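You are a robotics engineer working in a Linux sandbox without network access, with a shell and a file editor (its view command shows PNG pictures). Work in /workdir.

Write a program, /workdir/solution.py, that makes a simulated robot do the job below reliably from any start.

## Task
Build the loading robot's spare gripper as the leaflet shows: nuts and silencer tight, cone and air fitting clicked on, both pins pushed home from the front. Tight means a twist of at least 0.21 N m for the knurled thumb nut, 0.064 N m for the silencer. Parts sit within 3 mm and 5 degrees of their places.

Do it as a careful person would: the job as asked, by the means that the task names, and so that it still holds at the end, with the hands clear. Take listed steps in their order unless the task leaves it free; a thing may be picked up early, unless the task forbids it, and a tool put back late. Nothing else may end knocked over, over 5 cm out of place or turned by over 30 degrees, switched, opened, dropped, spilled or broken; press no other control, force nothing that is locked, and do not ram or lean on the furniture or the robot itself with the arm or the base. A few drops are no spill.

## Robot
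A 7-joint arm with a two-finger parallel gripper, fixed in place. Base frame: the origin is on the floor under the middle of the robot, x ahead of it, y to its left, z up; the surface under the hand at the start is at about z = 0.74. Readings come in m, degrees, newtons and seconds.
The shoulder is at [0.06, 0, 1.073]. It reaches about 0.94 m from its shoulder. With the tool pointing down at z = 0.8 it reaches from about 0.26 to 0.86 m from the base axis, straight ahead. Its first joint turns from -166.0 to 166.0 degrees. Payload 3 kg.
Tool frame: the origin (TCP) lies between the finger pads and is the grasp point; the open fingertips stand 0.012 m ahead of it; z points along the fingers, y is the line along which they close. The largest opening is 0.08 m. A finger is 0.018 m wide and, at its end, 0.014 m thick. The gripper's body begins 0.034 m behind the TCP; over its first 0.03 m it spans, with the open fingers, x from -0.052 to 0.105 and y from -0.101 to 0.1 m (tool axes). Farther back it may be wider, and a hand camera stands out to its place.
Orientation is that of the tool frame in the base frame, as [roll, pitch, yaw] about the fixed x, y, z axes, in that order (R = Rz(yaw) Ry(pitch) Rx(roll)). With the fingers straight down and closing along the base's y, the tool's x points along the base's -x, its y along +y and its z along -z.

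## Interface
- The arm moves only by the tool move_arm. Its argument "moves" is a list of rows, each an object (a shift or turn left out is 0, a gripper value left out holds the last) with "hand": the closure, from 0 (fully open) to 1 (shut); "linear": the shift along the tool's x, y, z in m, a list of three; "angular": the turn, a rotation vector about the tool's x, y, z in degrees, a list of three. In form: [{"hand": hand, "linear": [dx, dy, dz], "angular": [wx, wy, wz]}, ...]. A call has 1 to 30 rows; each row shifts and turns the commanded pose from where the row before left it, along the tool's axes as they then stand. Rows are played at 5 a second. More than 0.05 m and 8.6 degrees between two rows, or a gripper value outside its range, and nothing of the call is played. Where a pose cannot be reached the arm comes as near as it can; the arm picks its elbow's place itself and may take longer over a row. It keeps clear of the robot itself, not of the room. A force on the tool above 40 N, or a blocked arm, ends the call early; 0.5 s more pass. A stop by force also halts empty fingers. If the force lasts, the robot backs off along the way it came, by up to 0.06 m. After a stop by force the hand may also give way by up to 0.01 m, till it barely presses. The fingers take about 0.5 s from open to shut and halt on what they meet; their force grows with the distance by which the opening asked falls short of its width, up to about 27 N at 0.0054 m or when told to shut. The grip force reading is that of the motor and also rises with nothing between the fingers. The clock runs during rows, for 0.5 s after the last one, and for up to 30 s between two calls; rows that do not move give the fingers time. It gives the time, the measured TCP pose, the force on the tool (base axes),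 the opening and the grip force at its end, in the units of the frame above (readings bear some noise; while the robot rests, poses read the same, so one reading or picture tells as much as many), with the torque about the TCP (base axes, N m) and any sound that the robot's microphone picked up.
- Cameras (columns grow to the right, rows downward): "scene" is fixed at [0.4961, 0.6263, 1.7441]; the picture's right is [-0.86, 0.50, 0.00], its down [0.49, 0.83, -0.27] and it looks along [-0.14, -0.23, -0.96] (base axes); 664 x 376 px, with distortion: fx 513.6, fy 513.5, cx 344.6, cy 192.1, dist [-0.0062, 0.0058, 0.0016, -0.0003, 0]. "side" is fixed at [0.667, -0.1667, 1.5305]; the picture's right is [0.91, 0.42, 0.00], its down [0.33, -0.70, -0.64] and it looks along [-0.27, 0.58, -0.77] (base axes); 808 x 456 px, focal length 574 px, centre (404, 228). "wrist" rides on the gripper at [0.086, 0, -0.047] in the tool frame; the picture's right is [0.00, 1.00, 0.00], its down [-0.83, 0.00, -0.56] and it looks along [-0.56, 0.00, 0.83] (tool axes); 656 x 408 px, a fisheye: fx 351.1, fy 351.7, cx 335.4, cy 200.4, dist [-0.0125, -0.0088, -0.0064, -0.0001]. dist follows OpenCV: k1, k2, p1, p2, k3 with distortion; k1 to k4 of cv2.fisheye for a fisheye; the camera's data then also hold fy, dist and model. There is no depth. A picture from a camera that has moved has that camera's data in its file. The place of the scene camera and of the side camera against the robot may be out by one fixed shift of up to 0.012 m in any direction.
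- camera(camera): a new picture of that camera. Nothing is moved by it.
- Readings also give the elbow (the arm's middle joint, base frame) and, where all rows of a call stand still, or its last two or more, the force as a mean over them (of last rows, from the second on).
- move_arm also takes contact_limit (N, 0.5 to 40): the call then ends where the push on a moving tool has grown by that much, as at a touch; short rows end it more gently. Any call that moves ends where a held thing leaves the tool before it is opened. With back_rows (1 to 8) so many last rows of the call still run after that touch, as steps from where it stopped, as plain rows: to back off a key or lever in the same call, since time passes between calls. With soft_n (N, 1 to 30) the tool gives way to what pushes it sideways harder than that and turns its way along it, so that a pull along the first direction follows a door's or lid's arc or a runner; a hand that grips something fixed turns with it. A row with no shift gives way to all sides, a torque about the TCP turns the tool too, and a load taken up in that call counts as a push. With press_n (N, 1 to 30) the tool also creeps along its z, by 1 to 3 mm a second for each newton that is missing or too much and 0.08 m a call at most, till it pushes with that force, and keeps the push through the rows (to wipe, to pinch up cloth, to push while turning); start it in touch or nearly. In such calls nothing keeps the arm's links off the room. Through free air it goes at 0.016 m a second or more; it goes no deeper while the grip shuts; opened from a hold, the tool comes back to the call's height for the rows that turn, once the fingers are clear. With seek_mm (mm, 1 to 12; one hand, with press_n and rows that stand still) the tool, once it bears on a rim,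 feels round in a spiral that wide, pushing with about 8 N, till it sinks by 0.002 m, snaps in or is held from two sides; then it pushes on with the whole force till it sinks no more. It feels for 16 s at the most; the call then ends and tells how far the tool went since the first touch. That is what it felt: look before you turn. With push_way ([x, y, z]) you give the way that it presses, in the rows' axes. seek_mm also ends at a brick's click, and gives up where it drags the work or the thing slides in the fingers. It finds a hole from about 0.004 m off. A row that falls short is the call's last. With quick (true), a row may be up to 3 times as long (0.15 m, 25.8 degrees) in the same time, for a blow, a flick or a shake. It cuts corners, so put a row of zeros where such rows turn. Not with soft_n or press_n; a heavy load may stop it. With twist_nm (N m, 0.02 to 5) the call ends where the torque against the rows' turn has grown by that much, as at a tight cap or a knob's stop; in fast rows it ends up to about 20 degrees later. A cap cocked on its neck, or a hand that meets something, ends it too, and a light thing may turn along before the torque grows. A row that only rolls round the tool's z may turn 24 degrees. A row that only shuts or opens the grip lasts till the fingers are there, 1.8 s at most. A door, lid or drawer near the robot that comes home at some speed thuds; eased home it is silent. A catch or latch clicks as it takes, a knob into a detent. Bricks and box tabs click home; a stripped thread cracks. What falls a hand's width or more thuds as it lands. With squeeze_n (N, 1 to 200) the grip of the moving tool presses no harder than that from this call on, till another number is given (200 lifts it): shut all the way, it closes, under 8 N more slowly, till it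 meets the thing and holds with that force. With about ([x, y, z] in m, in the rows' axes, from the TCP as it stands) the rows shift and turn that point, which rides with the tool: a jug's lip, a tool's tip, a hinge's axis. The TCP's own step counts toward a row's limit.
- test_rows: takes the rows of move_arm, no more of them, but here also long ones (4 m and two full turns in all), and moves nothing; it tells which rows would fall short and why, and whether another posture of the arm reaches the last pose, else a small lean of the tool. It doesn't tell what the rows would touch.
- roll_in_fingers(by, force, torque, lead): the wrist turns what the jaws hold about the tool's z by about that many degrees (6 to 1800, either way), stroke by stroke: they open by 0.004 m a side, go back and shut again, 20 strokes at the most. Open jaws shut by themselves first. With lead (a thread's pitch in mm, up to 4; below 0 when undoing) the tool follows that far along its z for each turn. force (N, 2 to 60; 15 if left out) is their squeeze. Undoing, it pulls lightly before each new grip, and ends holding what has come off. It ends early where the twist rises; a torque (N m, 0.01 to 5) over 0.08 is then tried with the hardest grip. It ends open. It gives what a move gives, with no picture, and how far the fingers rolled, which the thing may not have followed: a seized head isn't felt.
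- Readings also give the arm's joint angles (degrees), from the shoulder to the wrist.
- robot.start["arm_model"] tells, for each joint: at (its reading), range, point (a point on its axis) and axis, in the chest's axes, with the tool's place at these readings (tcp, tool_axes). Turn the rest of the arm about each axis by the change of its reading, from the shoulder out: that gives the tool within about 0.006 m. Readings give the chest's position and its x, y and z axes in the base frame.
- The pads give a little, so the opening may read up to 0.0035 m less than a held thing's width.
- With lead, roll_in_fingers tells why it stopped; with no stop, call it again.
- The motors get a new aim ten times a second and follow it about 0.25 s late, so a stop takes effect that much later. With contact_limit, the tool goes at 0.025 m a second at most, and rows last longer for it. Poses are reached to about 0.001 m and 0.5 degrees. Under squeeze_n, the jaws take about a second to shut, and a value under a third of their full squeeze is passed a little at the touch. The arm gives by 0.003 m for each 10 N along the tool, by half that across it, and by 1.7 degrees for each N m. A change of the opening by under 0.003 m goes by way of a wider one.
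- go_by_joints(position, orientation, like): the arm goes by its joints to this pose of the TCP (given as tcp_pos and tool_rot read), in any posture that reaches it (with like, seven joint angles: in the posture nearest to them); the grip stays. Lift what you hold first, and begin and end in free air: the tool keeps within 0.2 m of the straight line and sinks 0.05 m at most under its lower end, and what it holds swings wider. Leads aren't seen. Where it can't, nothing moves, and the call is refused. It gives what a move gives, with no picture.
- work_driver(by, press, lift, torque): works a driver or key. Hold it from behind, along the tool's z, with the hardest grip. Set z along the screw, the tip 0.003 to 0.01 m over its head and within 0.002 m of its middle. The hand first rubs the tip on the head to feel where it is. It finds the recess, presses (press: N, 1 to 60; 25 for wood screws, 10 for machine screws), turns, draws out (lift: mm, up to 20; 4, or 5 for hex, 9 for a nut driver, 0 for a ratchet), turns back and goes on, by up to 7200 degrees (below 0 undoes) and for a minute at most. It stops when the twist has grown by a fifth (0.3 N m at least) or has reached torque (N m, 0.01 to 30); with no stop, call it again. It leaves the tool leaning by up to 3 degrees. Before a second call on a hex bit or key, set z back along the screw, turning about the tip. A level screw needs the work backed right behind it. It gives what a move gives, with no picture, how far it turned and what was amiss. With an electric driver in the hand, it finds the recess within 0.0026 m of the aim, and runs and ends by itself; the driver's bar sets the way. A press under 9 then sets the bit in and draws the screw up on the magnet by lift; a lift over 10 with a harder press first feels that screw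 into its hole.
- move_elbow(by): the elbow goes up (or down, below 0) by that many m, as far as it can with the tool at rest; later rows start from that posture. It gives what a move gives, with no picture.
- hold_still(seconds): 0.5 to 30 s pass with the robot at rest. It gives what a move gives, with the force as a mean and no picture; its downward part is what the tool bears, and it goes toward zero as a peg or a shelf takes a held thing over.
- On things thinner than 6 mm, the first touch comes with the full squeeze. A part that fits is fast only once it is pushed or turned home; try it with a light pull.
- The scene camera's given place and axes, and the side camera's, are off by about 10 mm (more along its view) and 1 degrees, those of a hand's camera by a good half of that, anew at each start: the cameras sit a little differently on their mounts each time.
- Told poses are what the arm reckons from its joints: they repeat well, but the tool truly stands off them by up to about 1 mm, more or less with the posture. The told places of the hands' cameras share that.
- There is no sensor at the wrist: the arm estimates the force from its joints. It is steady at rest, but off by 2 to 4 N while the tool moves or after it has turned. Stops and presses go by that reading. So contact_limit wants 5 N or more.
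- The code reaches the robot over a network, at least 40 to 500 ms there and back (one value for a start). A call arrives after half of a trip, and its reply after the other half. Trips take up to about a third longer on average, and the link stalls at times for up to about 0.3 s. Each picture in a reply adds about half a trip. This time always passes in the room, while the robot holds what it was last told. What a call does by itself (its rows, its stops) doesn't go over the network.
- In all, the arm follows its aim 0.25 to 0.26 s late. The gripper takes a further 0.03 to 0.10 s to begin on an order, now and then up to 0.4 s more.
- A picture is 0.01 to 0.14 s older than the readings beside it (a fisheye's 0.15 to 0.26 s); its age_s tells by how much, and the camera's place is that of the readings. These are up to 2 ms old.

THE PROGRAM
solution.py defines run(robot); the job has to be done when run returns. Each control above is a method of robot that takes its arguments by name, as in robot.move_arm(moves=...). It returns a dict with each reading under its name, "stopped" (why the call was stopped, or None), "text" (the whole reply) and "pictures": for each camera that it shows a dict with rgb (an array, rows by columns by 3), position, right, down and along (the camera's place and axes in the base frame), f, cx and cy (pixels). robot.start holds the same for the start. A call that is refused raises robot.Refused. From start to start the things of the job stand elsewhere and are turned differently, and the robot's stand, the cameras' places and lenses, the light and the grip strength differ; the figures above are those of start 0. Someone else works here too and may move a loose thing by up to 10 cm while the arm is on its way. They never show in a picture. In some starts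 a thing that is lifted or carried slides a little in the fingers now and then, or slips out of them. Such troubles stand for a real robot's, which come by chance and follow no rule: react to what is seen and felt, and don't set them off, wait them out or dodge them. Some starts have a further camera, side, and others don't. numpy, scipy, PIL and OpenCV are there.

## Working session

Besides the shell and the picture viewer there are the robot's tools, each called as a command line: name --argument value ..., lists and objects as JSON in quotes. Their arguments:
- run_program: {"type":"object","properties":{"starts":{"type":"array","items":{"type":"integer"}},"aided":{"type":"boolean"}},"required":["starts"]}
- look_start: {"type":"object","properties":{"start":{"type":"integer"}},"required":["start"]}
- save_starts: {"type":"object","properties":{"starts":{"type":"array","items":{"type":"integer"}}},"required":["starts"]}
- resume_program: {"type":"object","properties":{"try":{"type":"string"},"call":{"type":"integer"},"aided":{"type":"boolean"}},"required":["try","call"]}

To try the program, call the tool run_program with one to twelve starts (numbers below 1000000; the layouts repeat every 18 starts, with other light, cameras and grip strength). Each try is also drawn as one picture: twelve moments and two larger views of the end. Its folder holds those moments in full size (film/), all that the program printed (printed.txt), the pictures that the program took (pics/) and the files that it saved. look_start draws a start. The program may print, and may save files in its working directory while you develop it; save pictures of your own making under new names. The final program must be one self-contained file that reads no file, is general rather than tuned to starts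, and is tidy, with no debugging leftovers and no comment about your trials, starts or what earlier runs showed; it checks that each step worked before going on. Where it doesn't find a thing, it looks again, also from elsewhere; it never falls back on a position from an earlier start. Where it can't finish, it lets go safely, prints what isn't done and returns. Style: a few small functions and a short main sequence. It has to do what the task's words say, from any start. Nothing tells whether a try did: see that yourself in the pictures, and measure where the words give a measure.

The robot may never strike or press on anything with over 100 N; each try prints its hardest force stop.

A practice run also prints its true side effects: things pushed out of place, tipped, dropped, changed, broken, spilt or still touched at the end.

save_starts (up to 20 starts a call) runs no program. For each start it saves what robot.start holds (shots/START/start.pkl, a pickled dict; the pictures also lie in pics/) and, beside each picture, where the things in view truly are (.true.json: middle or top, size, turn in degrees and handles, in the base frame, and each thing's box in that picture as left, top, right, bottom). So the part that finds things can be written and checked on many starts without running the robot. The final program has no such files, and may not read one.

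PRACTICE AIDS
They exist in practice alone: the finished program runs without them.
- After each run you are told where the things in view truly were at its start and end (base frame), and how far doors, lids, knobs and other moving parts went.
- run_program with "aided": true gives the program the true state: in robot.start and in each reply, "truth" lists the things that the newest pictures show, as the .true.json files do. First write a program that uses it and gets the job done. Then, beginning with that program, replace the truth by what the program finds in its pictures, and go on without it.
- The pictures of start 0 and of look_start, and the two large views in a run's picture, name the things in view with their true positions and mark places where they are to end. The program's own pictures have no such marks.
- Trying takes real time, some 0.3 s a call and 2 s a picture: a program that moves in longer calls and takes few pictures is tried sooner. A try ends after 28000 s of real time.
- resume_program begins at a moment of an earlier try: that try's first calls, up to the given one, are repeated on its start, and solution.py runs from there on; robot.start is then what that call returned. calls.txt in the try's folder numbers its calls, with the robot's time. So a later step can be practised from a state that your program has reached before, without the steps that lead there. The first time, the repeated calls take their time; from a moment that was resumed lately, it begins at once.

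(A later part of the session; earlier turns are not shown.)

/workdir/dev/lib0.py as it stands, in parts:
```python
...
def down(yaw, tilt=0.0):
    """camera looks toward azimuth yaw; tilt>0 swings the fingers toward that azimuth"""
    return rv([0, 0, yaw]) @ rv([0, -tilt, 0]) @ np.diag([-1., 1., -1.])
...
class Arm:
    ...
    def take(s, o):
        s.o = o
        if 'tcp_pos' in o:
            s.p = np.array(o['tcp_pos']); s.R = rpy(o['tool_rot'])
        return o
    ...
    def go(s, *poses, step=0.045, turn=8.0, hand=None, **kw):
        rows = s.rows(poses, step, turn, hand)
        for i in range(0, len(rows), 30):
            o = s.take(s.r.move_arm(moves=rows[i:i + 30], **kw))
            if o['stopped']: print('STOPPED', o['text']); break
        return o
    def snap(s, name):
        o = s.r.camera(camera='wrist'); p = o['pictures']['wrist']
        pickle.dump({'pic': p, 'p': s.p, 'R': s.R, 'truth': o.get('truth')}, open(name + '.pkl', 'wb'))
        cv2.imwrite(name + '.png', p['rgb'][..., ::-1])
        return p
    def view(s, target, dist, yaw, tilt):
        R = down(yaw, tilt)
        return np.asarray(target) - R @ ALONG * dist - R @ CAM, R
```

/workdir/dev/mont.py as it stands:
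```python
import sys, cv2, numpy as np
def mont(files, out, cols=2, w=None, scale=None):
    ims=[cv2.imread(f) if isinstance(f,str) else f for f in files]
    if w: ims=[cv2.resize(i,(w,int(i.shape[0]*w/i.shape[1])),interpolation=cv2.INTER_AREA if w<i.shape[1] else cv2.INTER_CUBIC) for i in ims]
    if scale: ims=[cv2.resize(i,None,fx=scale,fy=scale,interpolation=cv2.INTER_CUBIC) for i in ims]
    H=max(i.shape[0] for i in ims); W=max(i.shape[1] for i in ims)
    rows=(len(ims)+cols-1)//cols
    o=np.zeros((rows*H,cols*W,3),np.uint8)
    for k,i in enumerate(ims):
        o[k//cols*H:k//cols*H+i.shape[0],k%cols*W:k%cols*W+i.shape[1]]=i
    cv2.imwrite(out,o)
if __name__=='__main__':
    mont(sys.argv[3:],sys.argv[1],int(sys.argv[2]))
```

View /workdir/dev/m1.png

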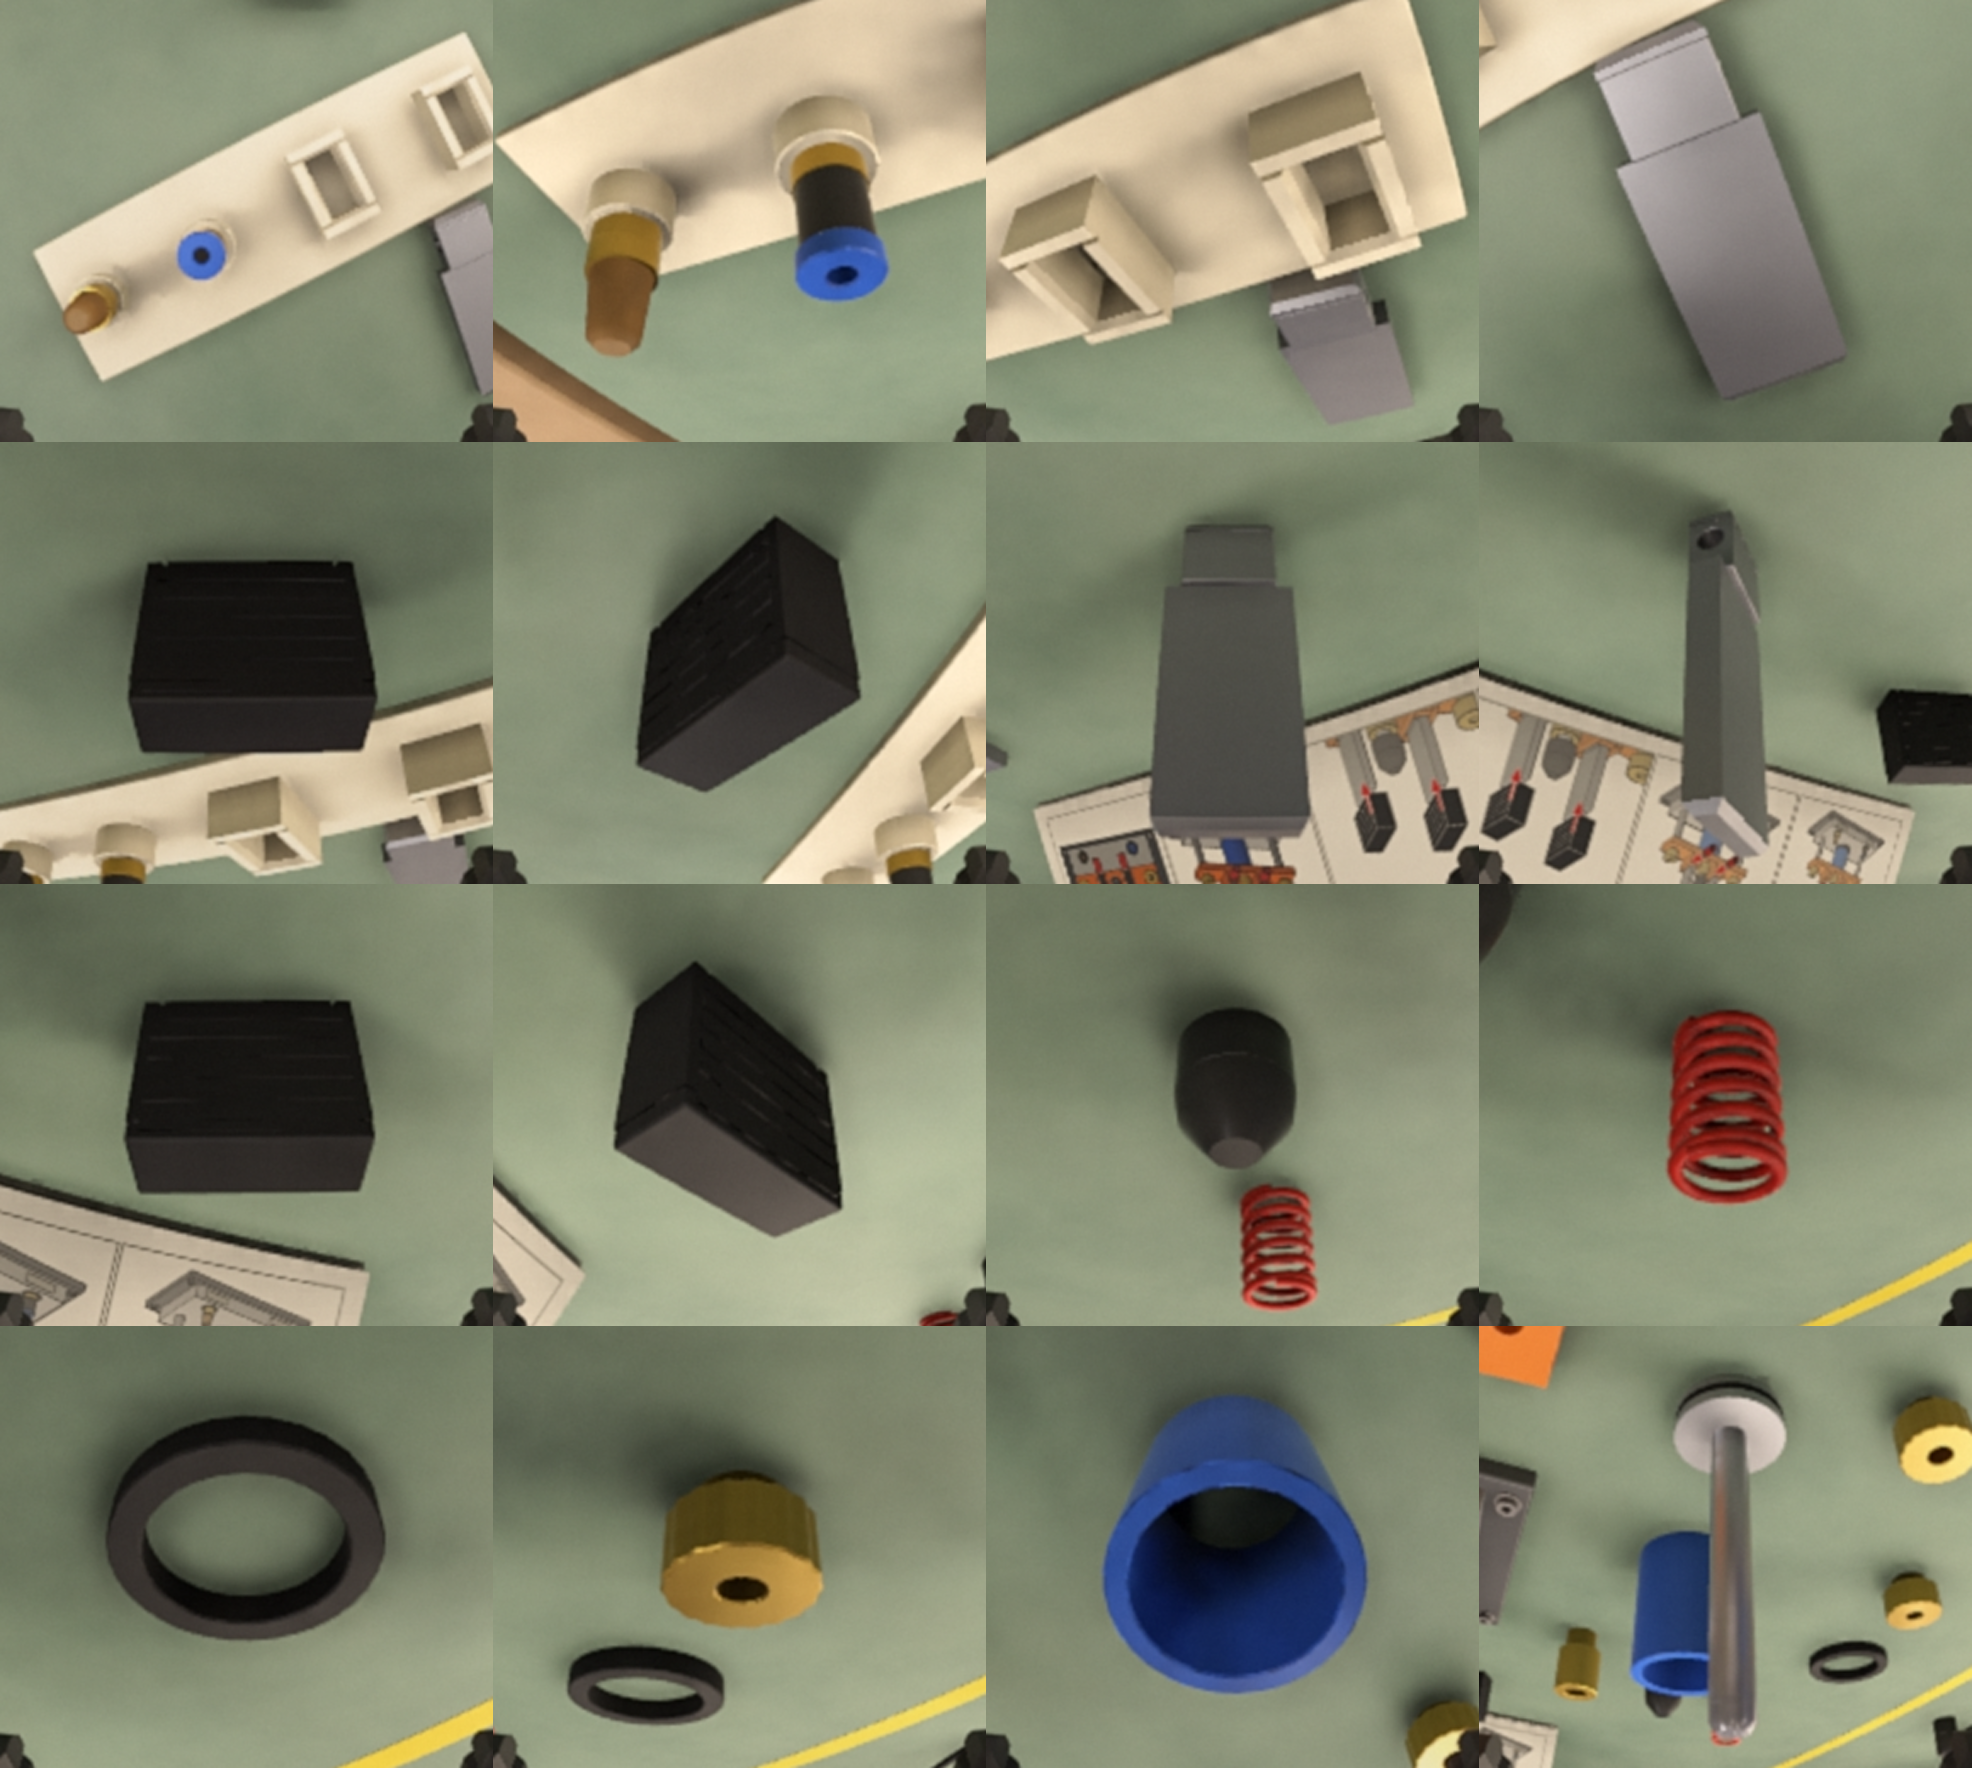

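```bash
cd /workdir && cat > dev/tri.py <<'E'
import sys; sys.path.insert(0,'dev')
import numpy as np, pickle
from scipy.optimize import least_squares
from scipy.spatial.transform import Rotation as Rot
def load(n,R='runs/003_start0/'): return pickle.load(open(R+n+'.pkl','rb'))['pic']
def proj(p,X,m):
    R=np.array([p['right'],p['down'],p['along']]).T
    c=Rot.from_rotvec(m[3:]/57.3).inv().apply((X-np.array(p['position'])*1000)@R-m[:3])
    r=np.hypot(c[...,0],c[...,1]); th=np.arctan2(r,c[...,2]); k=p['dist']; t2=th*th
    td=th*(1+t2*(k[0]+t2*(k[1]+t2*(k[2]+t2*k[3]))))/np.maximum(r,1e-9)
    return np.array([p['cx']+p['f']*c[...,0]*td, p['cy']+p['fy']*c[...,1]*td])
obs={'y':{0:(303,198),1:(1205,204),2:(312,885),3:(1302,697),4:(566,1251),5:(1318,1534)},
'b':{0:(565,195),1:(1490,199),2:(481,748),3:(1506,857),4:(543,1488),5:(1293,1331)},
'boss':{0:(430,320),4:(430,1404),5:(1423,1460)},'sR':{0:(164,355),4:(382,1275),5:(1425,1698)},'sL':{0:(688,356),4:(430,1668),5:(1463,1414)},
'cFR':{0:(237,166),4:(617,1161),5:(1294,1572)},'cFL':{0:(638,158),4:(570,1535),5:(1240,1247)},'cBR':{0:(238,385),4:(324,1163),5:(1476,1575)},'cBL':{0:(638,388),4:(375,1535),5:(1522,1246)},
'shR':{0:(202,342),4:(392,1243),5:(1422,1655)},'shL':{0:(655,342),4:(433,1625),5:(1450,1363)},
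'lFL':{0:(657,152),1:(1597,130),2:(541,583),5:(1237,1196)},'lBL':{0:(650,395),2:(706,782),5:(1540,1196)},'lFR':{0:(226,160),1:(1114,142)}}
P=[load(f'base{i}') for i in range(6)]
def res(x):
    out=[]
    for k,(n,o) in enumerate(obs.items()):
        for i,uv in o.items():
            uv=(np.array(uv)-[918*(i%2),571*(i//2)]+.5)/1.4-.5
            out+=list(proj(P[i],x[6+3*k:9+3*k],x[:6])-uv)
    return np.array(out+list(x[:3]/20)+list(x[3:6]/2))
r=least_squares(res,np.r_[np.zeros(6),np.tile([390,385,780.],len(obs))],loss='soft_l1')
print(r.x[:6].round(2),np.std(r.fun)); X=dict(zip(obs,r.x[6:].reshape(-1,3)))
ex=X['y']-X['b']; ex[2]=0; ex/=np.linalg.norm(ex); ey=np.cross([0,0,1],ex); o=X['boss']*[1,1,0]+[0,0,740]; print(o,np.degrees(np.arctan2(ex[1],ex[0])))
for n,v in X.items(): print(n,((v-o)@np.array([ex,ey,[0,0,1]]).T).round(1))
print(r.fun[:24].round(1))
E
python3 dev/tri.py
```

```text
[-0.41  0.42  3.91 -0.43  0.32  0.38] 0.8372253841791498
[411.97230357 386.2491217  740.        ] -45.00468008937574
y [ 59.9 -52.8  31.4]
b [-57.4 -52.8  31.3]
boss [ 0.   0.  42.6]
sR [ 78.4   0.3 119.2]
sL [-76.3   0.2 119.7]
cFR [ 95.7 -70.5  29.4]
cFL [-93.2 -70.9  30.8]
cBR [96.  35.  33.1]
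cBL [-93.   35.7  30.8]
shR [78.7  1.3 94.8]
shL [-76.3   0.2  96.3]
lFL [-110.4  -77.8    7.9]
lBL [-110.6   48.1    8.3]
lFR [112.9 -77.4   7.8]
[ 0.2 -0.3  0.4  0.1  0.2  0.4  0.2 -0.6 -0.3 -0.   0.2  0.6 -0.3 -0.4
 -0.   0.2  0.7  0.2  0.5 -0.7  0.1  0.2  0.3  0.1]
```

```bash
cd /workdir && mkdir -p src && cat > src/a_geom.py <<'E'
"""Builds the spare gripper as its leaflet shows. Lengths are in mm and angles in degrees."""
import itertools

import cv2
import numpy as np
from scipy.spatial import ConvexHull
from scipy.spatial.transform import Rotation

X, Y, Z = np.eye(3)


class Trouble(Exception):
    """A step that did not work."""


# ---------------------------------------------------------------- poses

def shift(x=0.0, y=0.0, z=0.0):
    T = np.eye(4)
    T[:3, 3] = x, y, z
    return T


def turn(x=0.0, y=0.0, z=0.0):
    T = np.eye(4)
    T[:3, :3] = Rotation.from_rotvec([x, y, z], degrees=True).as_matrix()
    return T


def frame(axes, origin):
    T = shift(*origin)
    T[:3, :3] = axes
    return T


def nudge(v):
    """The pose given by three shifts and a rotation vector."""
    return shift(*v[:3]) @ turn(*v[3:6])


def gap(A, B):
    """The shifts and rotation vector that lead from A to B, in A's axes."""
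    T = np.linalg.inv(A) @ B
    return np.r_[T[:3, 3], Rotation.from_matrix(T[:3, :3]).as_rotvec(degrees=True)]


def carry(T, points):
    return np.asarray(points, float) @ T[:3, :3].T + T[:3, 3]


def unit(v):
    return v / np.maximum(np.linalg.norm(v, axis=-1, keepdims=True), 1e-9)


def heading(v):
    return np.degrees(np.arctan2(v[1], v[0]))


def wrap(angle, period=360.0):
    return (angle + period / 2) % period - period / 2


inv = np.linalg.inv
norm = np.linalg.norm


# ---------------------------------------------------------------- shapes

class Solid:
    """A convex body of one colour, with points along its edges."""

    def __init__(self, colour, corners):
        self.colour, self.corners = colour, np.asarray(corners, float)
        hull = ConvexHull(self.corners)
        self.planes = np.unique(hull.equations.round(5), axis=0)
        normal, rows = hull.equations[:, :3], []
        for f, k in itertools.product(range(len(normal)), range(3)):
            g = hull.neighbors[f, k]
            if g > f and normal[f] @ normal[g] < 0.9999:
                a, b = self.corners[np.delete(hull.simplices[f], k)]
                n = max(1, round(norm(b - a) / 2.5))
                rows += [np.r_[a + (b - a) * (i + 0.5) / n, unit(b - a), normal[f], normal[g]] for i in range(n)]
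        self.edges = np.reshape(rows, (-1, 4, 3))

    def hides(self, points, eye):
        """Which of the points this body hides from the eye."""
        outside = points @ self.planes[:, :3].T + self.planes[:, 3] + 0.05
        rate = (eye - points) @ self.planes[:, :3].T
        t = -outside / np.where(abs(rate) < 1e-9, 1e-9, rate)
        return np.where(rate < 0, t, 0).max(1) < np.where(rate >= 0, t, 1).min(1)


def circle(radius, z=0.0, n=32):
    a = np.arange(n) * 2 * np.pi / n
    return np.c_[radius * np.cos(a), radius * np.sin(a), np.full(n, z)]


def lathe(colour, *profile, at=np.eye(4)):
    """A turned body from (radius, height) pairs."""
    return Solid(colour, carry(at, np.vstack([circle(r, z) for r, z in profile])))


def block(colour, xs, ys, zs):
    return Solid(colour, list(itertools.product(xs, ys, zs)))


def rim(radius, at):
    """Edge points of a circle on a flat face, such as the mouth of a hole."""
    out = circle(1.0, n=int(np.clip(radius * 3, 16, 48)))
    up = np.tile(at[:3, 2], (len(out), 1))
    return np.stack([carry(at, out * radius), np.cross(up, out @ at[:3, :3].T), up, np.zeros_like(up)], 1)


class Shape:
    """A part, as convex bodies and the rims of its holes."""

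    def __init__(self, solids, rims=()):
        self.solids = solids
        self.edges = np.concatenate([s.edges for s in solids] + list(rims))
        self.colours = np.array([s.colour for s in solids for _ in s.edges] + ['' for r in rims for _ in r])
        self.corners = np.vstack([s.corners for s in solids])

    def hides(self, points, eye):
        return np.any([s.hides(points, eye) for s in self.solids], axis=0)

    def seen_from(self, eye):
        """The edge points that the eye sees: which they are, and whether each lies on the outline."""
        point, _, a, b = self.edges.transpose(1, 0, 2)
        sight = unit(eye - point)
        fa, fb = (a * sight).sum(1), (b * sight).sum(1)
        flat = self.colours == ''
        outline = ((fa > 0) != (fb > 0)) & ~flat
        crease = (fa > 0.25) & (flat | (fb > 0.25) & ((a * b).sum(1) < 0.5))
        index = np.flatnonzero(outline | crease)
        index = index[~self.hides(point[index], eye)]
        return index, outline[index]
E
cat > dev/core0.py <<'E'
exec(open('/workdir/src/a_geom.py').read())
import pickle
class View:
    mount=np.eye(4)
    def __init__(self,pic):
        self.rgb=pic['rgb']
        axes=Rotation.from_matrix(np.c_[pic['right'],pic['down'],pic['along']]).as_matrix()
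        self.told=frame(axes,np.array(pic['position'])*1000)
        self.focal=np.array([pic['f'],pic['fy']]); self.centre=np.array([pic['cx'],pic['cy']]); self.dist=np.array(pic['dist'])
        f=cv2.GaussianBlur(self.rgb.astype('f'),(0,0),0.6)
        g=f.mean(2,keepdims=True)
        self.tone=(g+2.0*(f-g)).astype('f')
    @property
    def pose(self): return self.told@View.mount
    def pixels(self,c):
        r=np.hypot(c[...,0],c[...,1]); th=np.arctan2(r,c[...,2])
        bent=th*np.polyval(np.r_[self.dist[::-1],1],th*th)/np.maximum(r,1e-9)
        return self.centre+self.focal*c[...,:2]*bent[...,None]
    def sample(self,img,px):
        px=px.astype('f'); return cv2.remap(img,px[...,0],px[...,1],cv2.INTER_CUBIC,borderMode=cv2.BORDER_REPLICATE)
    def find_edges(self,shape,T,reach,avoid=None):
        """T camera<-object"""
        idx,outl=shape.seen_from(inv(T)[:3,3])
        c=carry(T,shape.edges[idx,0]); u=self.pixels(c)
        t=unit(self.pixels(c+0.1*shape.edges[idx,1]@T[:3,:3].T)-u); n=np.c_[-t[:,1],t[:,0]]
        ok=(u>4).all(1)&(u<np.array(self.rgb.shape[1::-1])-5).all(1)&~((u[:,1]>298)&(abs(abs(u[:,0]-335)-200)<85))
        idx,u,n=idx[ok],u[ok],n[ok]
        if not len(idx): return idx,u,n,np.zeros(0)
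        s=np.arange(-reach-1,reach+1.01,0.5)
        prof=self.sample(self.tone,u[:,None]+s[:,None]*n[:,None])
        g=norm(prof[:,2:]-prof[:,:-2],axis=2); s=s[1:-1]
        mid=g[:,1:-1]; peak=(mid>=g[:,:-2])&(mid>g[:,2:])
        k=(np.sqrt(mid)*peak*np.exp(-0.5*(s[1:-1]/reach*1.3)**2)).argmax(1); i=np.arange(len(k))
        a,b,c=g[i,k],g[i,k+1],g[i,k+2]
        d=s[k+1]+0.25*(a-c)/np.minimum(a-2*b+c,-1e-6)
        w=np.clip((b-4)/20,0,1)*peak[i,k]
        return idx,u+np.clip(d,-reach-1,reach+1)[:,None]*n,n,w
def load(n,R='runs/003_start0/'): return View(pickle.load(open(R+n+'.pkl','rb'))['pic'])
def fit(build,x,sigma,reaches=(5,4,3,2,2,1.5,1.5),verbose=True):
    """build(x)-> list of (view, shape, T_cam_obj); shape topology may change with x, so geometry is linearised by radial warps"""
    x=np.array(x,float); x0=x.copy(); sigma=np.array(sigma,float)
    for reach in reaches:
        items=build(x); obs=[v.find_edges(s,T,reach) for v,s,T in items]
        def res(items): return np.concatenate([((v.pixels(carry(T,s.edges[i,0]))-u)*n).sum(1) for (v,s,T),(i,u,n,w) in zip(items,obs)])
        r=res(items); J=np.array([(res(build(x+0.01*e))-r)/0.01 for e in np.eye(len(x))]).T
        w0=np.concatenate([o[3] for o in obs]); dx=np.zeros(len(x))
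        for _ in range(6):
            w=w0/(1+((r+J@dx)/(reach*0.3))**2)
            H=J.T*w@J+np.diag(1/sigma**2); dx=np.linalg.solve(H,-J.T@(w*r)-(x-x0)/sigma**2)
        x+=dx
    rr=r+J@dx
    if verbose: print('rms',np.sqrt((w*rr**2).sum()/w.sum()).round(3),'n',len(rr),'inl',((abs(rr)<0.7)&(w0>.2)).mean().round(2))
    return x,np.sqrt(np.diag(inv(H)))
def draw(v,items,scale=3,box=None):
    im=cv2.resize(v.rgb[...,::-1],None,fx=scale,fy=scale,interpolation=cv2.INTER_CUBIC); U=[]
    for s,T in items:
        idx,o=s.seen_from(inv(T)[:3,3]); u=v.pixels(carry(T,s.edges[idx,0])); U.append(u)
        for p,oo in zip(u,o): cv2.circle(im,tuple(((p+.5)*scale*16-8).astype(int)),16,(0,255,255) if oo else (255,0,255),-1,cv2.LINE_AA,4)
    if box:
        c=(np.vstack(U).min(0)+np.vstack(U).max(0))/2*scale; c=np.clip(c,box//2,np.array(im.shape[1::-1])-box//2).astype(int)
        im=im[c[1]-box//2:c[1]+box//2,c[0]-box//2:c[0]+box//2]
    return im
class Flat(Shape):
    def __init__(s,rims):
        s.solids=[]; s.edges=np.concatenate(rims); s.colours=np.array(['']*len(s.edges))
    def hides(s,p,e): return np.zeros(len(p),bool)
def line(a,b,n=20,up=Z):
    a,b=np.array(a,float),np.array(b,float)
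    return np.array([[a+(b-a)*(i+.5)/n,unit(b-a),up,0*Z] for i in range(n)])
def rimn(r,at,n=32):
    out=circle(1.0,n=n); up=np.tile(at[:3,2],(n,1))
    return np.stack([carry(at,out*r),np.cross(up,out@at[:3,:3].T),up,0*up],1)
E
cat > dev/meas1.py <<'E'
import sys; sys.path.insert(0,'dev')
from core0 import *
from mont import mont
V=[load(f'base{i}') for i in range(6)]
names='x y z yaw m0 m1 m2 m3 m4 m5 half r0 r1 r2 xl xr yf yb'.split()
def build(x):
    d=dict(zip(names,x)); B=shift(*x[:3])@turn(z=x[3]); M=nudge(x[4:10])
    r=[rimn(d[k],shift(s*d['half'])) for s in(-1,1) for k in('r0','r1','r2')]
    r+=[line((d['xl'],d['yf']+4,0),(d['xl'],d['yb']-4,0)),line((d['xr'],d['yf']+4,0),(d['xr'],d['yb']-4,0)),line((-90,d['yf'],0),(90,d['yf'],0),30),line((-90,d['yb'],0),(90,d['yb'],0),30)]
    s=Flat(r)
    return [(v,s,inv(v.told@M)@B) for v in V]
x0=[375.5,348,771.3,-45,-0.41,0.42,3.91,-0.43,0.32,0.38,58.6,4,8.5,11,-94.5,94.5,-18,88]
x,sd=fit(build,x0,[10]*len(x0),reaches=(3,2,2,1.5,1.5,1.5))
for n,a,b in zip(names,x,sd): print(n,round(a,2),round(b,2))
it=build(x)
for v,s,T in it:
    y,sd=fit(lambda y:[(v,s,T@nudge(y))],np.zeros(6),[3,3,3,.01,.01,.01],reaches=(2,1.5,1.5)); print(y.round(2),sd.round(2))
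mont([draw(v,[(s,T)],2) for v,s,T in it[:2]],'dev/m1.png',1)
np.save('dev/cal0.npy',x)
E
python3 dev/meas1.py
```

```text
rms 0.251 n 1752 inl 0.96
x 375.89 0.32
y 348.81 0.78
z 771.73 0.11
yaw -44.67 0.17
m0 -0.81 0.41
m1 -0.63 0.21
m2 7.82 4.55
m3 -0.72 0.05
m4 0.45 0.11
m5 0.17 0.14
half 57.54 1.24
r0 4.18 0.1
r1 8.78 0.19
r2 11.43 0.25
xl -92.19 1.98
xr 92.02 1.98
yf -17.27 0.37
yb 86.04 1.84
rms 0.216 n 292 inl 0.98
[ 0.05  0.04  0.06 -0.    0.   -0.  ] [0.06 0.06 0.17 0.01 0.01 0.01]
rms 0.204 n 292 inl 0.97
[ 0.03 -0.04 -0.12 -0.   -0.   -0.  ] [0.06 0.09 0.15 0.01 0.01 0.01]
rms 0.257 n 292 inl 0.95
[-0.05 -0.23  0.1  -0.    0.   -0.  ] [0.12 0.11 0.16 0.01 0.01 0.01]
rms 0.225 n 292 inl 0.95
[-0.16  0.07  0.03  0.   -0.    0.  ] [0.09 0.1  0.14 0.01 0.01 0.01]
rms 0.214 n 292 inl 0.99
[-0.01 -0.02 -0.   -0.    0.   -0.  ] [0.08 0.06 0.15 0.01 0.01 0.01]
rms 0.234 n 292 inl 0.95
[ 0.    0.16 -0.    0.   -0.    0.  ] [0.11 0.06 0.17 0.01 0.01 0.01]
```

```bash
cd /workdir && sed -i "s/^V=.*/V=[load(f'base{i}') for i in range(6)]+[load('head2'),View(pickle.load(open('shots\/0\/start.pkl','rb'))['pictures']['wrist'])]/; s/^x0=.*/x0=[375.9,348.8,771.7,-44.67,-0.8,-0.6,7,-0.7,0.45,0.17,57.5,4.2,8.8,11.4,-92,92,-17.3,86]/" dev/meas1.py && python3 dev/meas1.py
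```

```text
rms 0.285 n 2174 inl 0.82
x 375.86 0.06
y 348.68 0.05
z 771.73 0.1
yaw -44.67 0.08
m0 -0.64 0.22
m1 -0.59 0.19
m2 7.13 0.19
m3 -0.7 0.04
m4 0.41 0.06
m5 0.15 0.06
half 57.72 0.06
r0 4.19 0.04
r1 8.81 0.04
r2 11.46 0.04
xl -92.51 0.11
xr 92.32 0.11
yf -17.31 0.06
yb 86.33 0.1
rms 0.212 n 292 inl 0.98
[ 0.07  0.04  0.07 -0.    0.   -0.  ] [0.06 0.06 0.17 0.01 0.01 0.01]
rms 0.206 n 292 inl 0.97
[ 0.03 -0.07 -0.09 -0.   -0.    0.  ] [0.06 0.09 0.15 0.01 0.01 0.01]
rms 0.26 n 292 inl 0.95
[-0.07 -0.25  0.13 -0.    0.   -0.  ] [0.12 0.11 0.16 0.01 0.01 0.01]
rms 0.241 n 292 inl 0.95
[-0.18  0.07  0.01  0.   -0.   -0.  ] [0.09 0.1  0.14 0.01 0.01 0.01]
rms 0.211 n 292 inl 0.99
[-0.02 -0.03 -0.04  0.    0.   -0.  ] [0.08 0.06 0.15 0.01 0.01 0.01]
rms 0.234 n 292 inl 0.95
[-0.    0.14 -0.01  0.   -0.    0.  ] [0.11 0.06 0.17 0.01 0.01 0.01]
rms 0.482 n 130 inl 0.16
[-0.    0.15 -0.2   0.   -0.    0.  ] [0.36 1.05 1.04 0.01 0.01 0.01]
rms 0.265 n 292 inl 0.85
[-0.79  1.62  5.35  0.    0.   -0.  ] [0.2  0.11 0.52 0.01 0.01 0.01]
```

```bash
cd /workdir && cat > dev/e3.py <<'E'
def run(robot):
    import time
    a = Arm(robot)
    def err(P, tag=''):
        print(tag, 'err', np.round((a.p - P[0]) * 1000, 1), np.round(Rot.from_matrix(a.R @ P[1].T).as_rotvec(degrees=True), 2), a.o['wrist_force'], a.o['wrist_torque'], a.o['t'])
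    P = (np.array([0.38, 0.35, 0.95]), down(45))
    a.go(P); err(P, 'first')
    for i in range(3):
        a.take(robot.move_arm(moves=[{}])); err(P, 'zero row')
    a.take(robot.hold_still(seconds=2)); err(P, 'hold')
    for i in range(4):
        a.go(P); err(P, 'redo')
    for i in range(6):
        a.take(robot.move_arm(moves=[{'linear': [0.0003, 0, 0]}])); err(P, 'dx .3')
    for i in range(4):
        a.take(robot.move_arm(moves=[{'linear': [-0.0003, 0, 0]}])); err(P, 'dx -.3')
    for i in range(6):
        a.take(robot.move_arm(moves=[{'linear': [0, 0, 0.005]}])); err(P, 'dz 5')
    for i in range(3):
        a.take(robot.move_arm(moves=[{'linear': [0, 0, -0.005]}] * 2 + [{}] * 3)); err(P, 'dz -10 +rest')
    b = np.array([0.3759, 0.3487, 0.7717]); k = 0
    for dist, yaw, tilt in [(0.33, 45, -30), (0.33, 100, 0), (0.33, -10, 0), (0.26, 45, 10), (0.18, 45, -30), (0.17, 45, 10), (0.22, -45, -20), (0.22, 135, -20), (0.22, 200, -10)]:
        if yaw == 135: a.go(a.view(b, 0.25, 45, 0))
        P = a.view(b, dist, yaw, tilt)
        a.go(P); err(P, 'view'); a.snap('cal%d' % k); k += 1
    a.go(a.view(b, 0.25, 100, 0))
    for h in (0.25, 0.5, 0.75, 1.0):
        o = a.take(robot.move_arm(moves=[{'hand': h}])); print(o['gripper_width'], o['grip_force'], o['t']); a.snap('fing%d' % int(h * 100))
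    print(robot.test_rows(moves=[{'linear': [0, 0, -0.1]}, {'linear': [-0.8, 0, 0]}, {'angular': [0, 0, 170]}]))
    for xy in ([0.3759, 0.3487], [0.25, 0.57]):
        a.go(((xy[0], xy[1], 0.93), down(45)))
        z = 0.795 if xy[0] > 0.3 else 0.762
        if xy[0] < 0.3: continue
        a.go(((xy[0], xy[1], z), down(45)))
        o = a.go(((xy[0], xy[1], z - 0.02), down(45)), step=0.001, contact_limit=5); print(o['text'])
        o = a.take(robot.hold_still(seconds=1)); print(o['text'])
        for i in range(6):
            o = a.take(robot.move_arm(moves=[{'linear': [0, 0, 0.0005]}, {}, {}])); print(o['tcp_pos'], o['wrist_force'])
        a.go(((xy[0], xy[1], 0.93), down(45)))
    for c in ('side', 'scene'): robot.camera(camera=c)
E
cat dev/lib0.py dev/e3.py > solution.py
```

```text
(no output)
```

run_program --starts '[0]'

```text
start 0: the program ran to its end; ended at 105 s after 71 calls; force stops 0; side effects: none; picture: runs/004_start0/film.png
truly, at the start (base frame, m): seal collar middle [0.194, 0.629, 0.744], turned -111.0 degrees; cylinder barrel middle [0.245, 0.49, 0.769], turned 55.0 degrees; piston middle [0.196, 0.409, 0.796], turned 138.0 degrees; return spring middle [0.294, 0.675, 0.756], turned -70.0 degrees; gripper head middle [0.297, 0.286, 0.758], turned -42.0 degrees; rod bush middle [0.335, 0.54, 0.759], turned -78.0 degrees; gripper jaw middle [0.53, 0.47, 0.782], turned -171.0 degrees; lock pin middle [0.459, 0.163, 0.756], turned -45.0 degrees; jaw pad middle [0.462, 0.572, 0.757], turned -108.0 degrees; gripper jaw middle [0.665, 0.347, 0.745], turned -139.0 degrees; lock pin middle [0.502, 0.121, 0.756], turned -45.0 degrees; jaw pad middle [0.557, 0.229, 0.757], turned -160.0 degrees; drive cone middle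 [0.317, 0.615, 0.754], turned -50.0 degrees; knurled thumb nut middle [0.129, 0.432, 0.75], turned -36.0 degrees; knurled thumb nut middle [0.148, 0.546, 0.75], turned -10.0 degrees; air fitting middle [0.679, 0.226, 0.765], turned -45.0 degrees
truly, at the end (base frame, m): seal collar middle [0.194, 0.629, 0.744], turned -111.0 degrees; cylinder barrel middle [0.245, 0.49, 0.769], turned 55.0 degrees; piston middle [0.196, 0.409, 0.796], turned 138.0 degrees; return spring middle [0.294, 0.675, 0.756], turned -70.0 degrees; gripper head middle [0.297, 0.286, 0.758], turned -42.0 degrees; rod bush middle [0.335, 0.54, 0.759], turned -78.0 degrees; gripper jaw middle [0.53, 0.47, 0.782], turned -171.0 degrees; lock pin middle [0.459, 0.163, 0.756], turned -45.0 degrees; jaw pad middle [0.462, 0.572, 0.757], turned -108.0 degrees; gripper jaw middle [0.665, 0.347, 0.745], turned -139.0 degrees; lock pin middle [0.502, 0.121, 0.756], turned -45.0 degrees; jaw pad middle [0.557, 0.229, 0.757], turned -160.0 degrees; drive cone middle [0.317, 0.615, 0.754], turned -50.0 degrees; knurled thumb nut middle [0.129, 0.432, 0.75], turned -36.0 degrees; knurled thumb nut middle [0.148, 0.546, 0.75], turned -10.0 degrees; air fitting middle [0.679, 0.226, 0.765], turned -45.0 degrees
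-1.2, -0.3, -0.7] [-0.09, -0.26, 0.13] 54.0
view err [ 0.3  0.4 -0.1] [-0.14 -0.   -0.27] [1.2, 1.1, -0.8] [0.07, 0.24, 0.15] 58.0
view err [-0.3  1.1 -0.1] [-0.   -0.14  0.33] [-2.0, -1.6, 1.5] [0.04, -0.21, 0.33] 65.2
view err [ 0.3 -0.4  0.6] [-0.03  0.09 -0.1 ] [-2.1, -2.1, -0.5] [-0.02, -0.53, 0.29] 68.6
0.06 0.0 74.1
0.0401 0.1 76.0
0.0199 0.0 77.7
0.0 21.1 79.6
{'stopped': None, 'text': 'would fall short: row 2, 3 (row 2: the arm is stretched; short by 0.337 m and 0.0 degrees; no clear posture reaches the last pose from here)', 'would fall short': 'row 2, 3 (row 2: the arm is stretched; short by 0.337 m and 0.0 degrees; no clear posture reaches the last pose from here)', 'pictures': {}}
STOPPED t: 88.3
tcp_pos: [0.3761, 0.3487, 0.7844]
tool_rot: [179.7, -0.1, -135.1]
wrist_force: [0.7, 0.6, 0.3]
wrist_torque: [-0.07, 0.3, 0.27]
gripper_width: 0.0
grip_force: 21.0
joint angles: [44.2, 21.9, 3.0, 141.5, -2.9, 16.8, 4.8]
elbow: [0.196, 0.1381, 1.3361]
joints allow a turn about the tool's z of: [160.0, -260.0]
chest position: [-0.0, 0.0002, 1.0729]
chest axes: [[1.0, 0.0, 0.0], [0.0, 1.0, 0.0], [0.0, 0.0, 1.0]]
stopped in row 14: the force on the tool changed by as much as was asked; the commanded pose now lies on the row's line, as far along as the tool got
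t: 88.3
tcp_pos: [0.3761, 0.3487, 0.7844]
tool_rot: [179.7, -0.1, -135.1]
wrist_force: [0.7, 0.6, 0.3]
wrist_torque: [-0.07, 0.3, 0.27]
gripper_width: 0.0
grip_force: 21.0
joint angles: [44.2, 21.9, 3.0, 141.5, -2.9, 16.8, 4.8]
elbow: [0.196, 0.1381, 1.3361]
joints allow a turn about the tool's z of: [160.0, -260.0]
chest position: [-0.0, 0.0002, 1.0729]
chest axes: [[1.0, 0.0, 0.0], [0.0, 1.0, 0.0], [0.0, 0.0, 1.0]]
stopped in row 14: the force on the tool changed by as much as was asked; the commanded pose now lies on the row's line, as far along as the tool got
t: 90.2
tcp_pos: [0.3761, 0.3487, 0.7844]
tool_rot: [179.7, -0.1, -135.1]
wrist_force: [1.1, 0.9, -0.4]
mean force: [1.05, 0.96, -0.44]
wrist_torque: [-0.03, 0.27, 0.27]
gripper_width: 0.0
grip_force: 21.2
joint angles: [44.2, 21.9, 3.0, 141.5, -2.9, 16.8, 4.8]
elbow: [0.196, 0.1381, 1.3361]
chest position: [-0.0, 0.0002, 1.0729]
chest axes: [[1.0, 0.0, 0.0], [0.0, 1.0, 0.0], [0.0, 0.0, 1.0]]
[0.3761, 0.3487, 0.7844] [1.1, 1.1, -0.7]
[0.3761, 0.3487, 0.7843] [0.5, 0.4, 1.8]
[0.3761, 0.3487, 0.7843] [0.4, 0.4, 1.9]
[0.3761, 0.3487, 0.7843] [-0.4, 0.0, 4.6]
[0.3761, 0.3487, 0.7843] [-0.2, 0.0, 4.4]
[0.3761, 0.3487, 0.7843] [-1.1, -0.4, 7.1]
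```

```bash
cd /workdir; head -32 runs/004_start0/printed.txt; python3 dev/mont.py dev/m1.png 2 runs/004_start0/fing{25,50,75,100}.png
```

```text
first err [ 0.1 -0.2  0.3] [ 0.07 -0.07  0.4 ] [-1.2, -1.0, 0.0] [-0.01, -0.08, 0.07] 1.9
zero row err [-0.1 -0.1  0.5] [ 0.07 -0.07  0.2 ] [-1.9, -0.5, -0.1] [-0.15, -0.24, 0.15] 3.1
zero row err [-0.1 -0.1  0.4] [ 0.07 -0.07  0.2 ] [-1.9, -0.6, -0.4] [-0.08, -0.24, 0.13] 4.2
zero row err [-0.1 -0.1  0.4] [ 0.07 -0.07  0.2 ] [-2.2, -0.8, -0.1] [-0.06, -0.28, 0.17] 5.3
hold err [-0.1 -0.1  0.4] [ 0.07 -0.07  0.2 ] [-2.2, -0.5, -0.3] [-0.09, -0.3, 0.11] 8.2
redo err [-0.1 -0.2 -0.5] [ 0.07 -0.07 -0.4 ] [-2.0, 0.3, -0.8] [0.03, -0.33, 0.09] 9.3
redo err [ 0.  -0.3  0.5] [-0.42  0.14  0.2 ] [-2.4, 0.0, -1.3] [0.07, -0.3, 0.15] 10.4
redo err [ 0.6  0.5 -0.6] [ 0.07 -0.07  0.2 ] [-1.5, -0.1, -0.1] [0.0, -0.36, 0.13] 11.5
redo err [-0.9  0.4  0.2] [ 0.14 -0.14 -0.3 ] [-0.1, -1.2, -0.1] [0.15, -0.06, 0.21] 12.6
dx .3 err [-0.8  0.3  0. ] [ 0.07 -0.07 -0.3 ] [-0.7, -1.1, -0.1] [0.03, -0.16, 0.16] 13.7
dx .3 err [-0.8  0.3  0. ] [ 0.07 -0.07 -0.3 ] [-0.5, -1.2, 0.0] [0.03, -0.21, 0.18] 14.8
dx .3 err [-1.5 -0.7 -0.2] [ 0.14 -0.14 -0.3 ] [-0.9, -0.7, -0.2] [0.01, -0.26, 0.24] 15.8
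dx .3 err [-1.5 -0.6 -0.3] [ 0.07 -0.07 -0.3 ] [-0.5, -1.1, -0.7] [0.08, -0.27, 0.15] 16.9
dx .3 err [-1.5 -0.6 -0.3] [ 0.07 -0.07 -0.3 ] [-0.5, -0.9, -0.8] [0.07, -0.28, 0.18] 18.0
dx .3 err [-1.5 -0.6 -0.3] [ 0.07 -0.07 -0.3 ] [-0.2, -0.7, -0.6] [0.04, -0.23, 0.2] 19.1
dx -.3 err [-1.5 -0.6 -0.3] [ 0.07 -0.07 -0.3 ] [-0.1, -0.6, -1.0] [0.01, -0.26, 0.19] 20.3
dx -.3 err [-1.5 -0.6 -0.3] [ 0.07 -0.07 -0.3 ] [-0.4, -1.0, -1.0] [0.01, -0.29, 0.25] 21.4
dx -.3 err [-1.5 -0.6 -0.3] [ 0.07 -0.07 -0.3 ] [-0.3, -1.1, -0.8] [0.02, -0.24, 0.25] 22.4
dx -.3 err [-1.5 -0.6 -0.3] [ 0.07 -0.07 -0.3 ] [-0.3, -1.0, -0.4] [0.0, -0.25, 0.21] 23.6
dz 5 err [-1.3 -0.5 -4.8] [ 0.07 -0.07 -0.3 ] [0.0, -0.6, -1.4] [0.17, -0.07, 0.45] 24.7
dz 5 err [-1.2 -0.1 -9.3] [ 0.14 -0.14 -0.3 ] [-0.2, -0.7, 0.2] [0.18, -0.14, 0.22] 25.9
dz 5 err [ -1.3  -0.1 -15.1] [ 0.07 -0.07 -0.3 ] [-1.2, 0.0, -0.2] [0.02, -0.22, 0.06] 26.9
dz 5 err [ -1.   -0.2 -19.9] [ 0.07 -0.07 -0.3 ] [-0.4, 0.0, -0.5] [0.19, -0.16, 0.06] 28.0
dz 5 err [ -1.    0.1 -24.4] [ 0.14 -0.14 -0.3 ] [-1.0, 0.0, 0.3] [-0.01, -0.13, 0.28] 29.1
dz 5 err [ -1.    0.  -29.7] [ 0.07 -0.07 -0.3 ] [-1.1, -0.3, 0.0] [-0.01, -0.03, 0.24] 30.2
dz -10 +rest err [ -1.1   0.  -19.4] [ 0.07 -0.07 -0.3 ] [-1.3, -0.6, -0.2] [0.22, -0.25, 0.23] 32.1
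dz -10 +rest err [-1.1 -0.4 -9.9] [ 0.07 -0.07 -0.3 ] [-1.1, -1.2, -0.7] [0.2, -0.12, 0.17] 34.0
dz -10 +rest err [-1.4 -0.3  0.4] [ 0.07 -0.07 -0.3 ] [-1.6, -0.6, -1.2] [0.16, -0.28, 0.28] 35.9
view err [-0.  -0.3  0.2] [ 0.4  -0.03  0.15] [-0.3, -0.8, -0.4] [0.05, -0.13, 0.15] 37.6
view err [0.7 0.2 0.3] [-0.03  0.2  -0.1 ] [-1.5, -0.9, 0.7] [0.08, -0.1, 0.51] 40.8
view err [ 0.  -0.8 -0. ] [-0.39  0.07 -0.1 ] [-0.1, 0.1, 0.1] [0.32, -0.12, 0.09] 45.1
view err [ 0.5  0.7 -0.6] [ 0.14 -0.14  0.3 ] [-1.5, 0.2, -1.2] [-0.06, -0.17, 0.16] 48.4
```

View /workdir/dev/m1.png

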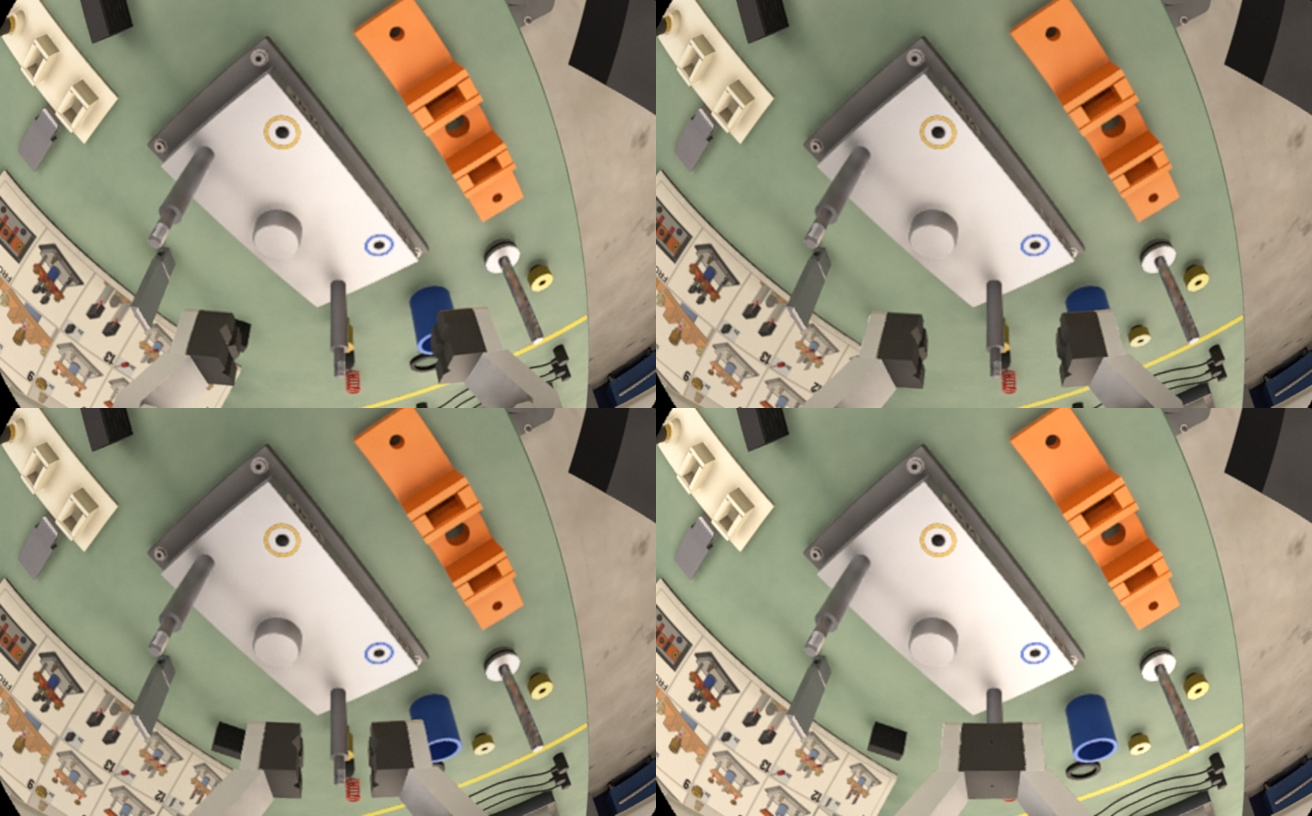

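```bash
cd /workdir
sed -i "s/^V=.*/V=[load(f'base{i}') for i in range(6)]+[load(f'cal{i}','runs\/004_start0\/') for i in range(9)]/" dev/meas1.py && sed -i 's/reaches=(3,2,2,1.5,1.5,1.5))/reaches=(3,3,2,2,1.5,1.5,1.5))/' dev/meas1.py && python3 dev/meas1.py | grep -v '^rms'; python3 - <<'E'
import sys; sys.path.insert(0,'dev')
from core0 import *
for n in [f'cal{i}' for i in range(9)]:
    d=pickle.load(open(f'runs/004_start0/{n}.pkl','rb')); v=View(d['pic'])
    print(gap(frame(d['R'],d['p']*1000),v.told).round(2))
E
```

```text
x 375.24 0.03
y 347.24 0.03
z 771.83 0.07
yaw -44.84 0.05
m0 -0.18 0.1
m1 -0.42 0.09
m2 -1.67 0.19
m3 -0.68 0.02
m4 0.28 0.02
m5 0.29 0.04
half 60.16 0.05
r0 4.32 0.03
r1 9.14 0.03
r2 11.97 0.03
xl -96.29 0.1
xr 96.17 0.1
yf -18.1 0.05
yb 89.88 0.09
[0.09 0.12 0.06 0.   0.   0.  ] [0.07 0.06 0.18 0.01 0.01 0.01]
[ 0.04 -0.05 -0.14 -0.   -0.    0.  ] [0.06 0.09 0.15 0.01 0.01 0.01]
[-0.02 -0.19  0.13 -0.    0.   -0.  ] [0.13 0.12 0.17 0.01 0.01 0.01]
[-0.34  0.18 -0.02  0.   -0.    0.  ] [0.09 0.1  0.14 0.01 0.01 0.01]
[-0.19 -0.11 -0.11  0.    0.   -0.  ] [0.09 0.06 0.16 0.01 0.01 0.01]
[ 0.09  0.07 -0.04  0.    0.    0.  ] [0.12 0.07 0.18 0.01 0.01 0.01]
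[ 0.03  0.18  0.21  0.   -0.    0.  ] [0.1  0.1  0.39 0.01 0.01 0.01]
[ 0.17  0.28 -0.61 -0.    0.   -0.  ] [0.2  0.18 0.37 0.01 0.01 0.01]
[-0.33  0.04 -0.12 -0.    0.    0.  ] [0.21 0.18 0.39 0.01 0.01 0.01]
[-0.12  0.3   0.07 -0.   -0.    0.  ] [0.08 0.22 0.21 0.01 0.01 0.01]
[-0.16 -0.1   0.31 -0.    0.    0.  ] [0.06 0.05 0.14 0.01 0.01 0.01]
[ 0.12 -0.13 -0.04 -0.   -0.    0.  ] [0.06 0.12 0.11 0.01 0.01 0.01]
[ 0.06 -0.18 -0.    0.   -0.    0.  ] [0.08 0.06 0.19 0.01 0.01 0.01]
[-0.04 -0.07  0.05  0.    0.   -0.  ] [0.07 0.06 0.18 0.01 0.01 0.01]
[ 0.19  0.16 -0.18  0.   -0.   -0.  ] [0.07 0.08 0.16 0.01 0.01 0.01]
[ 85.18   0.23 -47.43 -26.75 -26.74  87.1 ]
[ 8.549e+01  6.000e-02 -4.760e+01 -2.670e+01 -2.684e+01  8.716e+01]
[ 86.35  -0.27 -47.5  -26.96 -26.65  86.73]
[ 85.5    0.56 -47.49 -26.78 -26.8   87.07]
[ 86.64  -0.12 -46.97 -26.88 -26.81  86.99]
[ 85.97  -0.13 -47.27 -26.7  -26.72  86.99]
[ 85.92  -0.49 -47.28 -26.85 -26.73  86.88]
[ 85.82   0.68 -47.29 -26.8  -26.9   87.21]
[ 85.59   0.24 -47.39 -26.73 -26.69  87.21]
```

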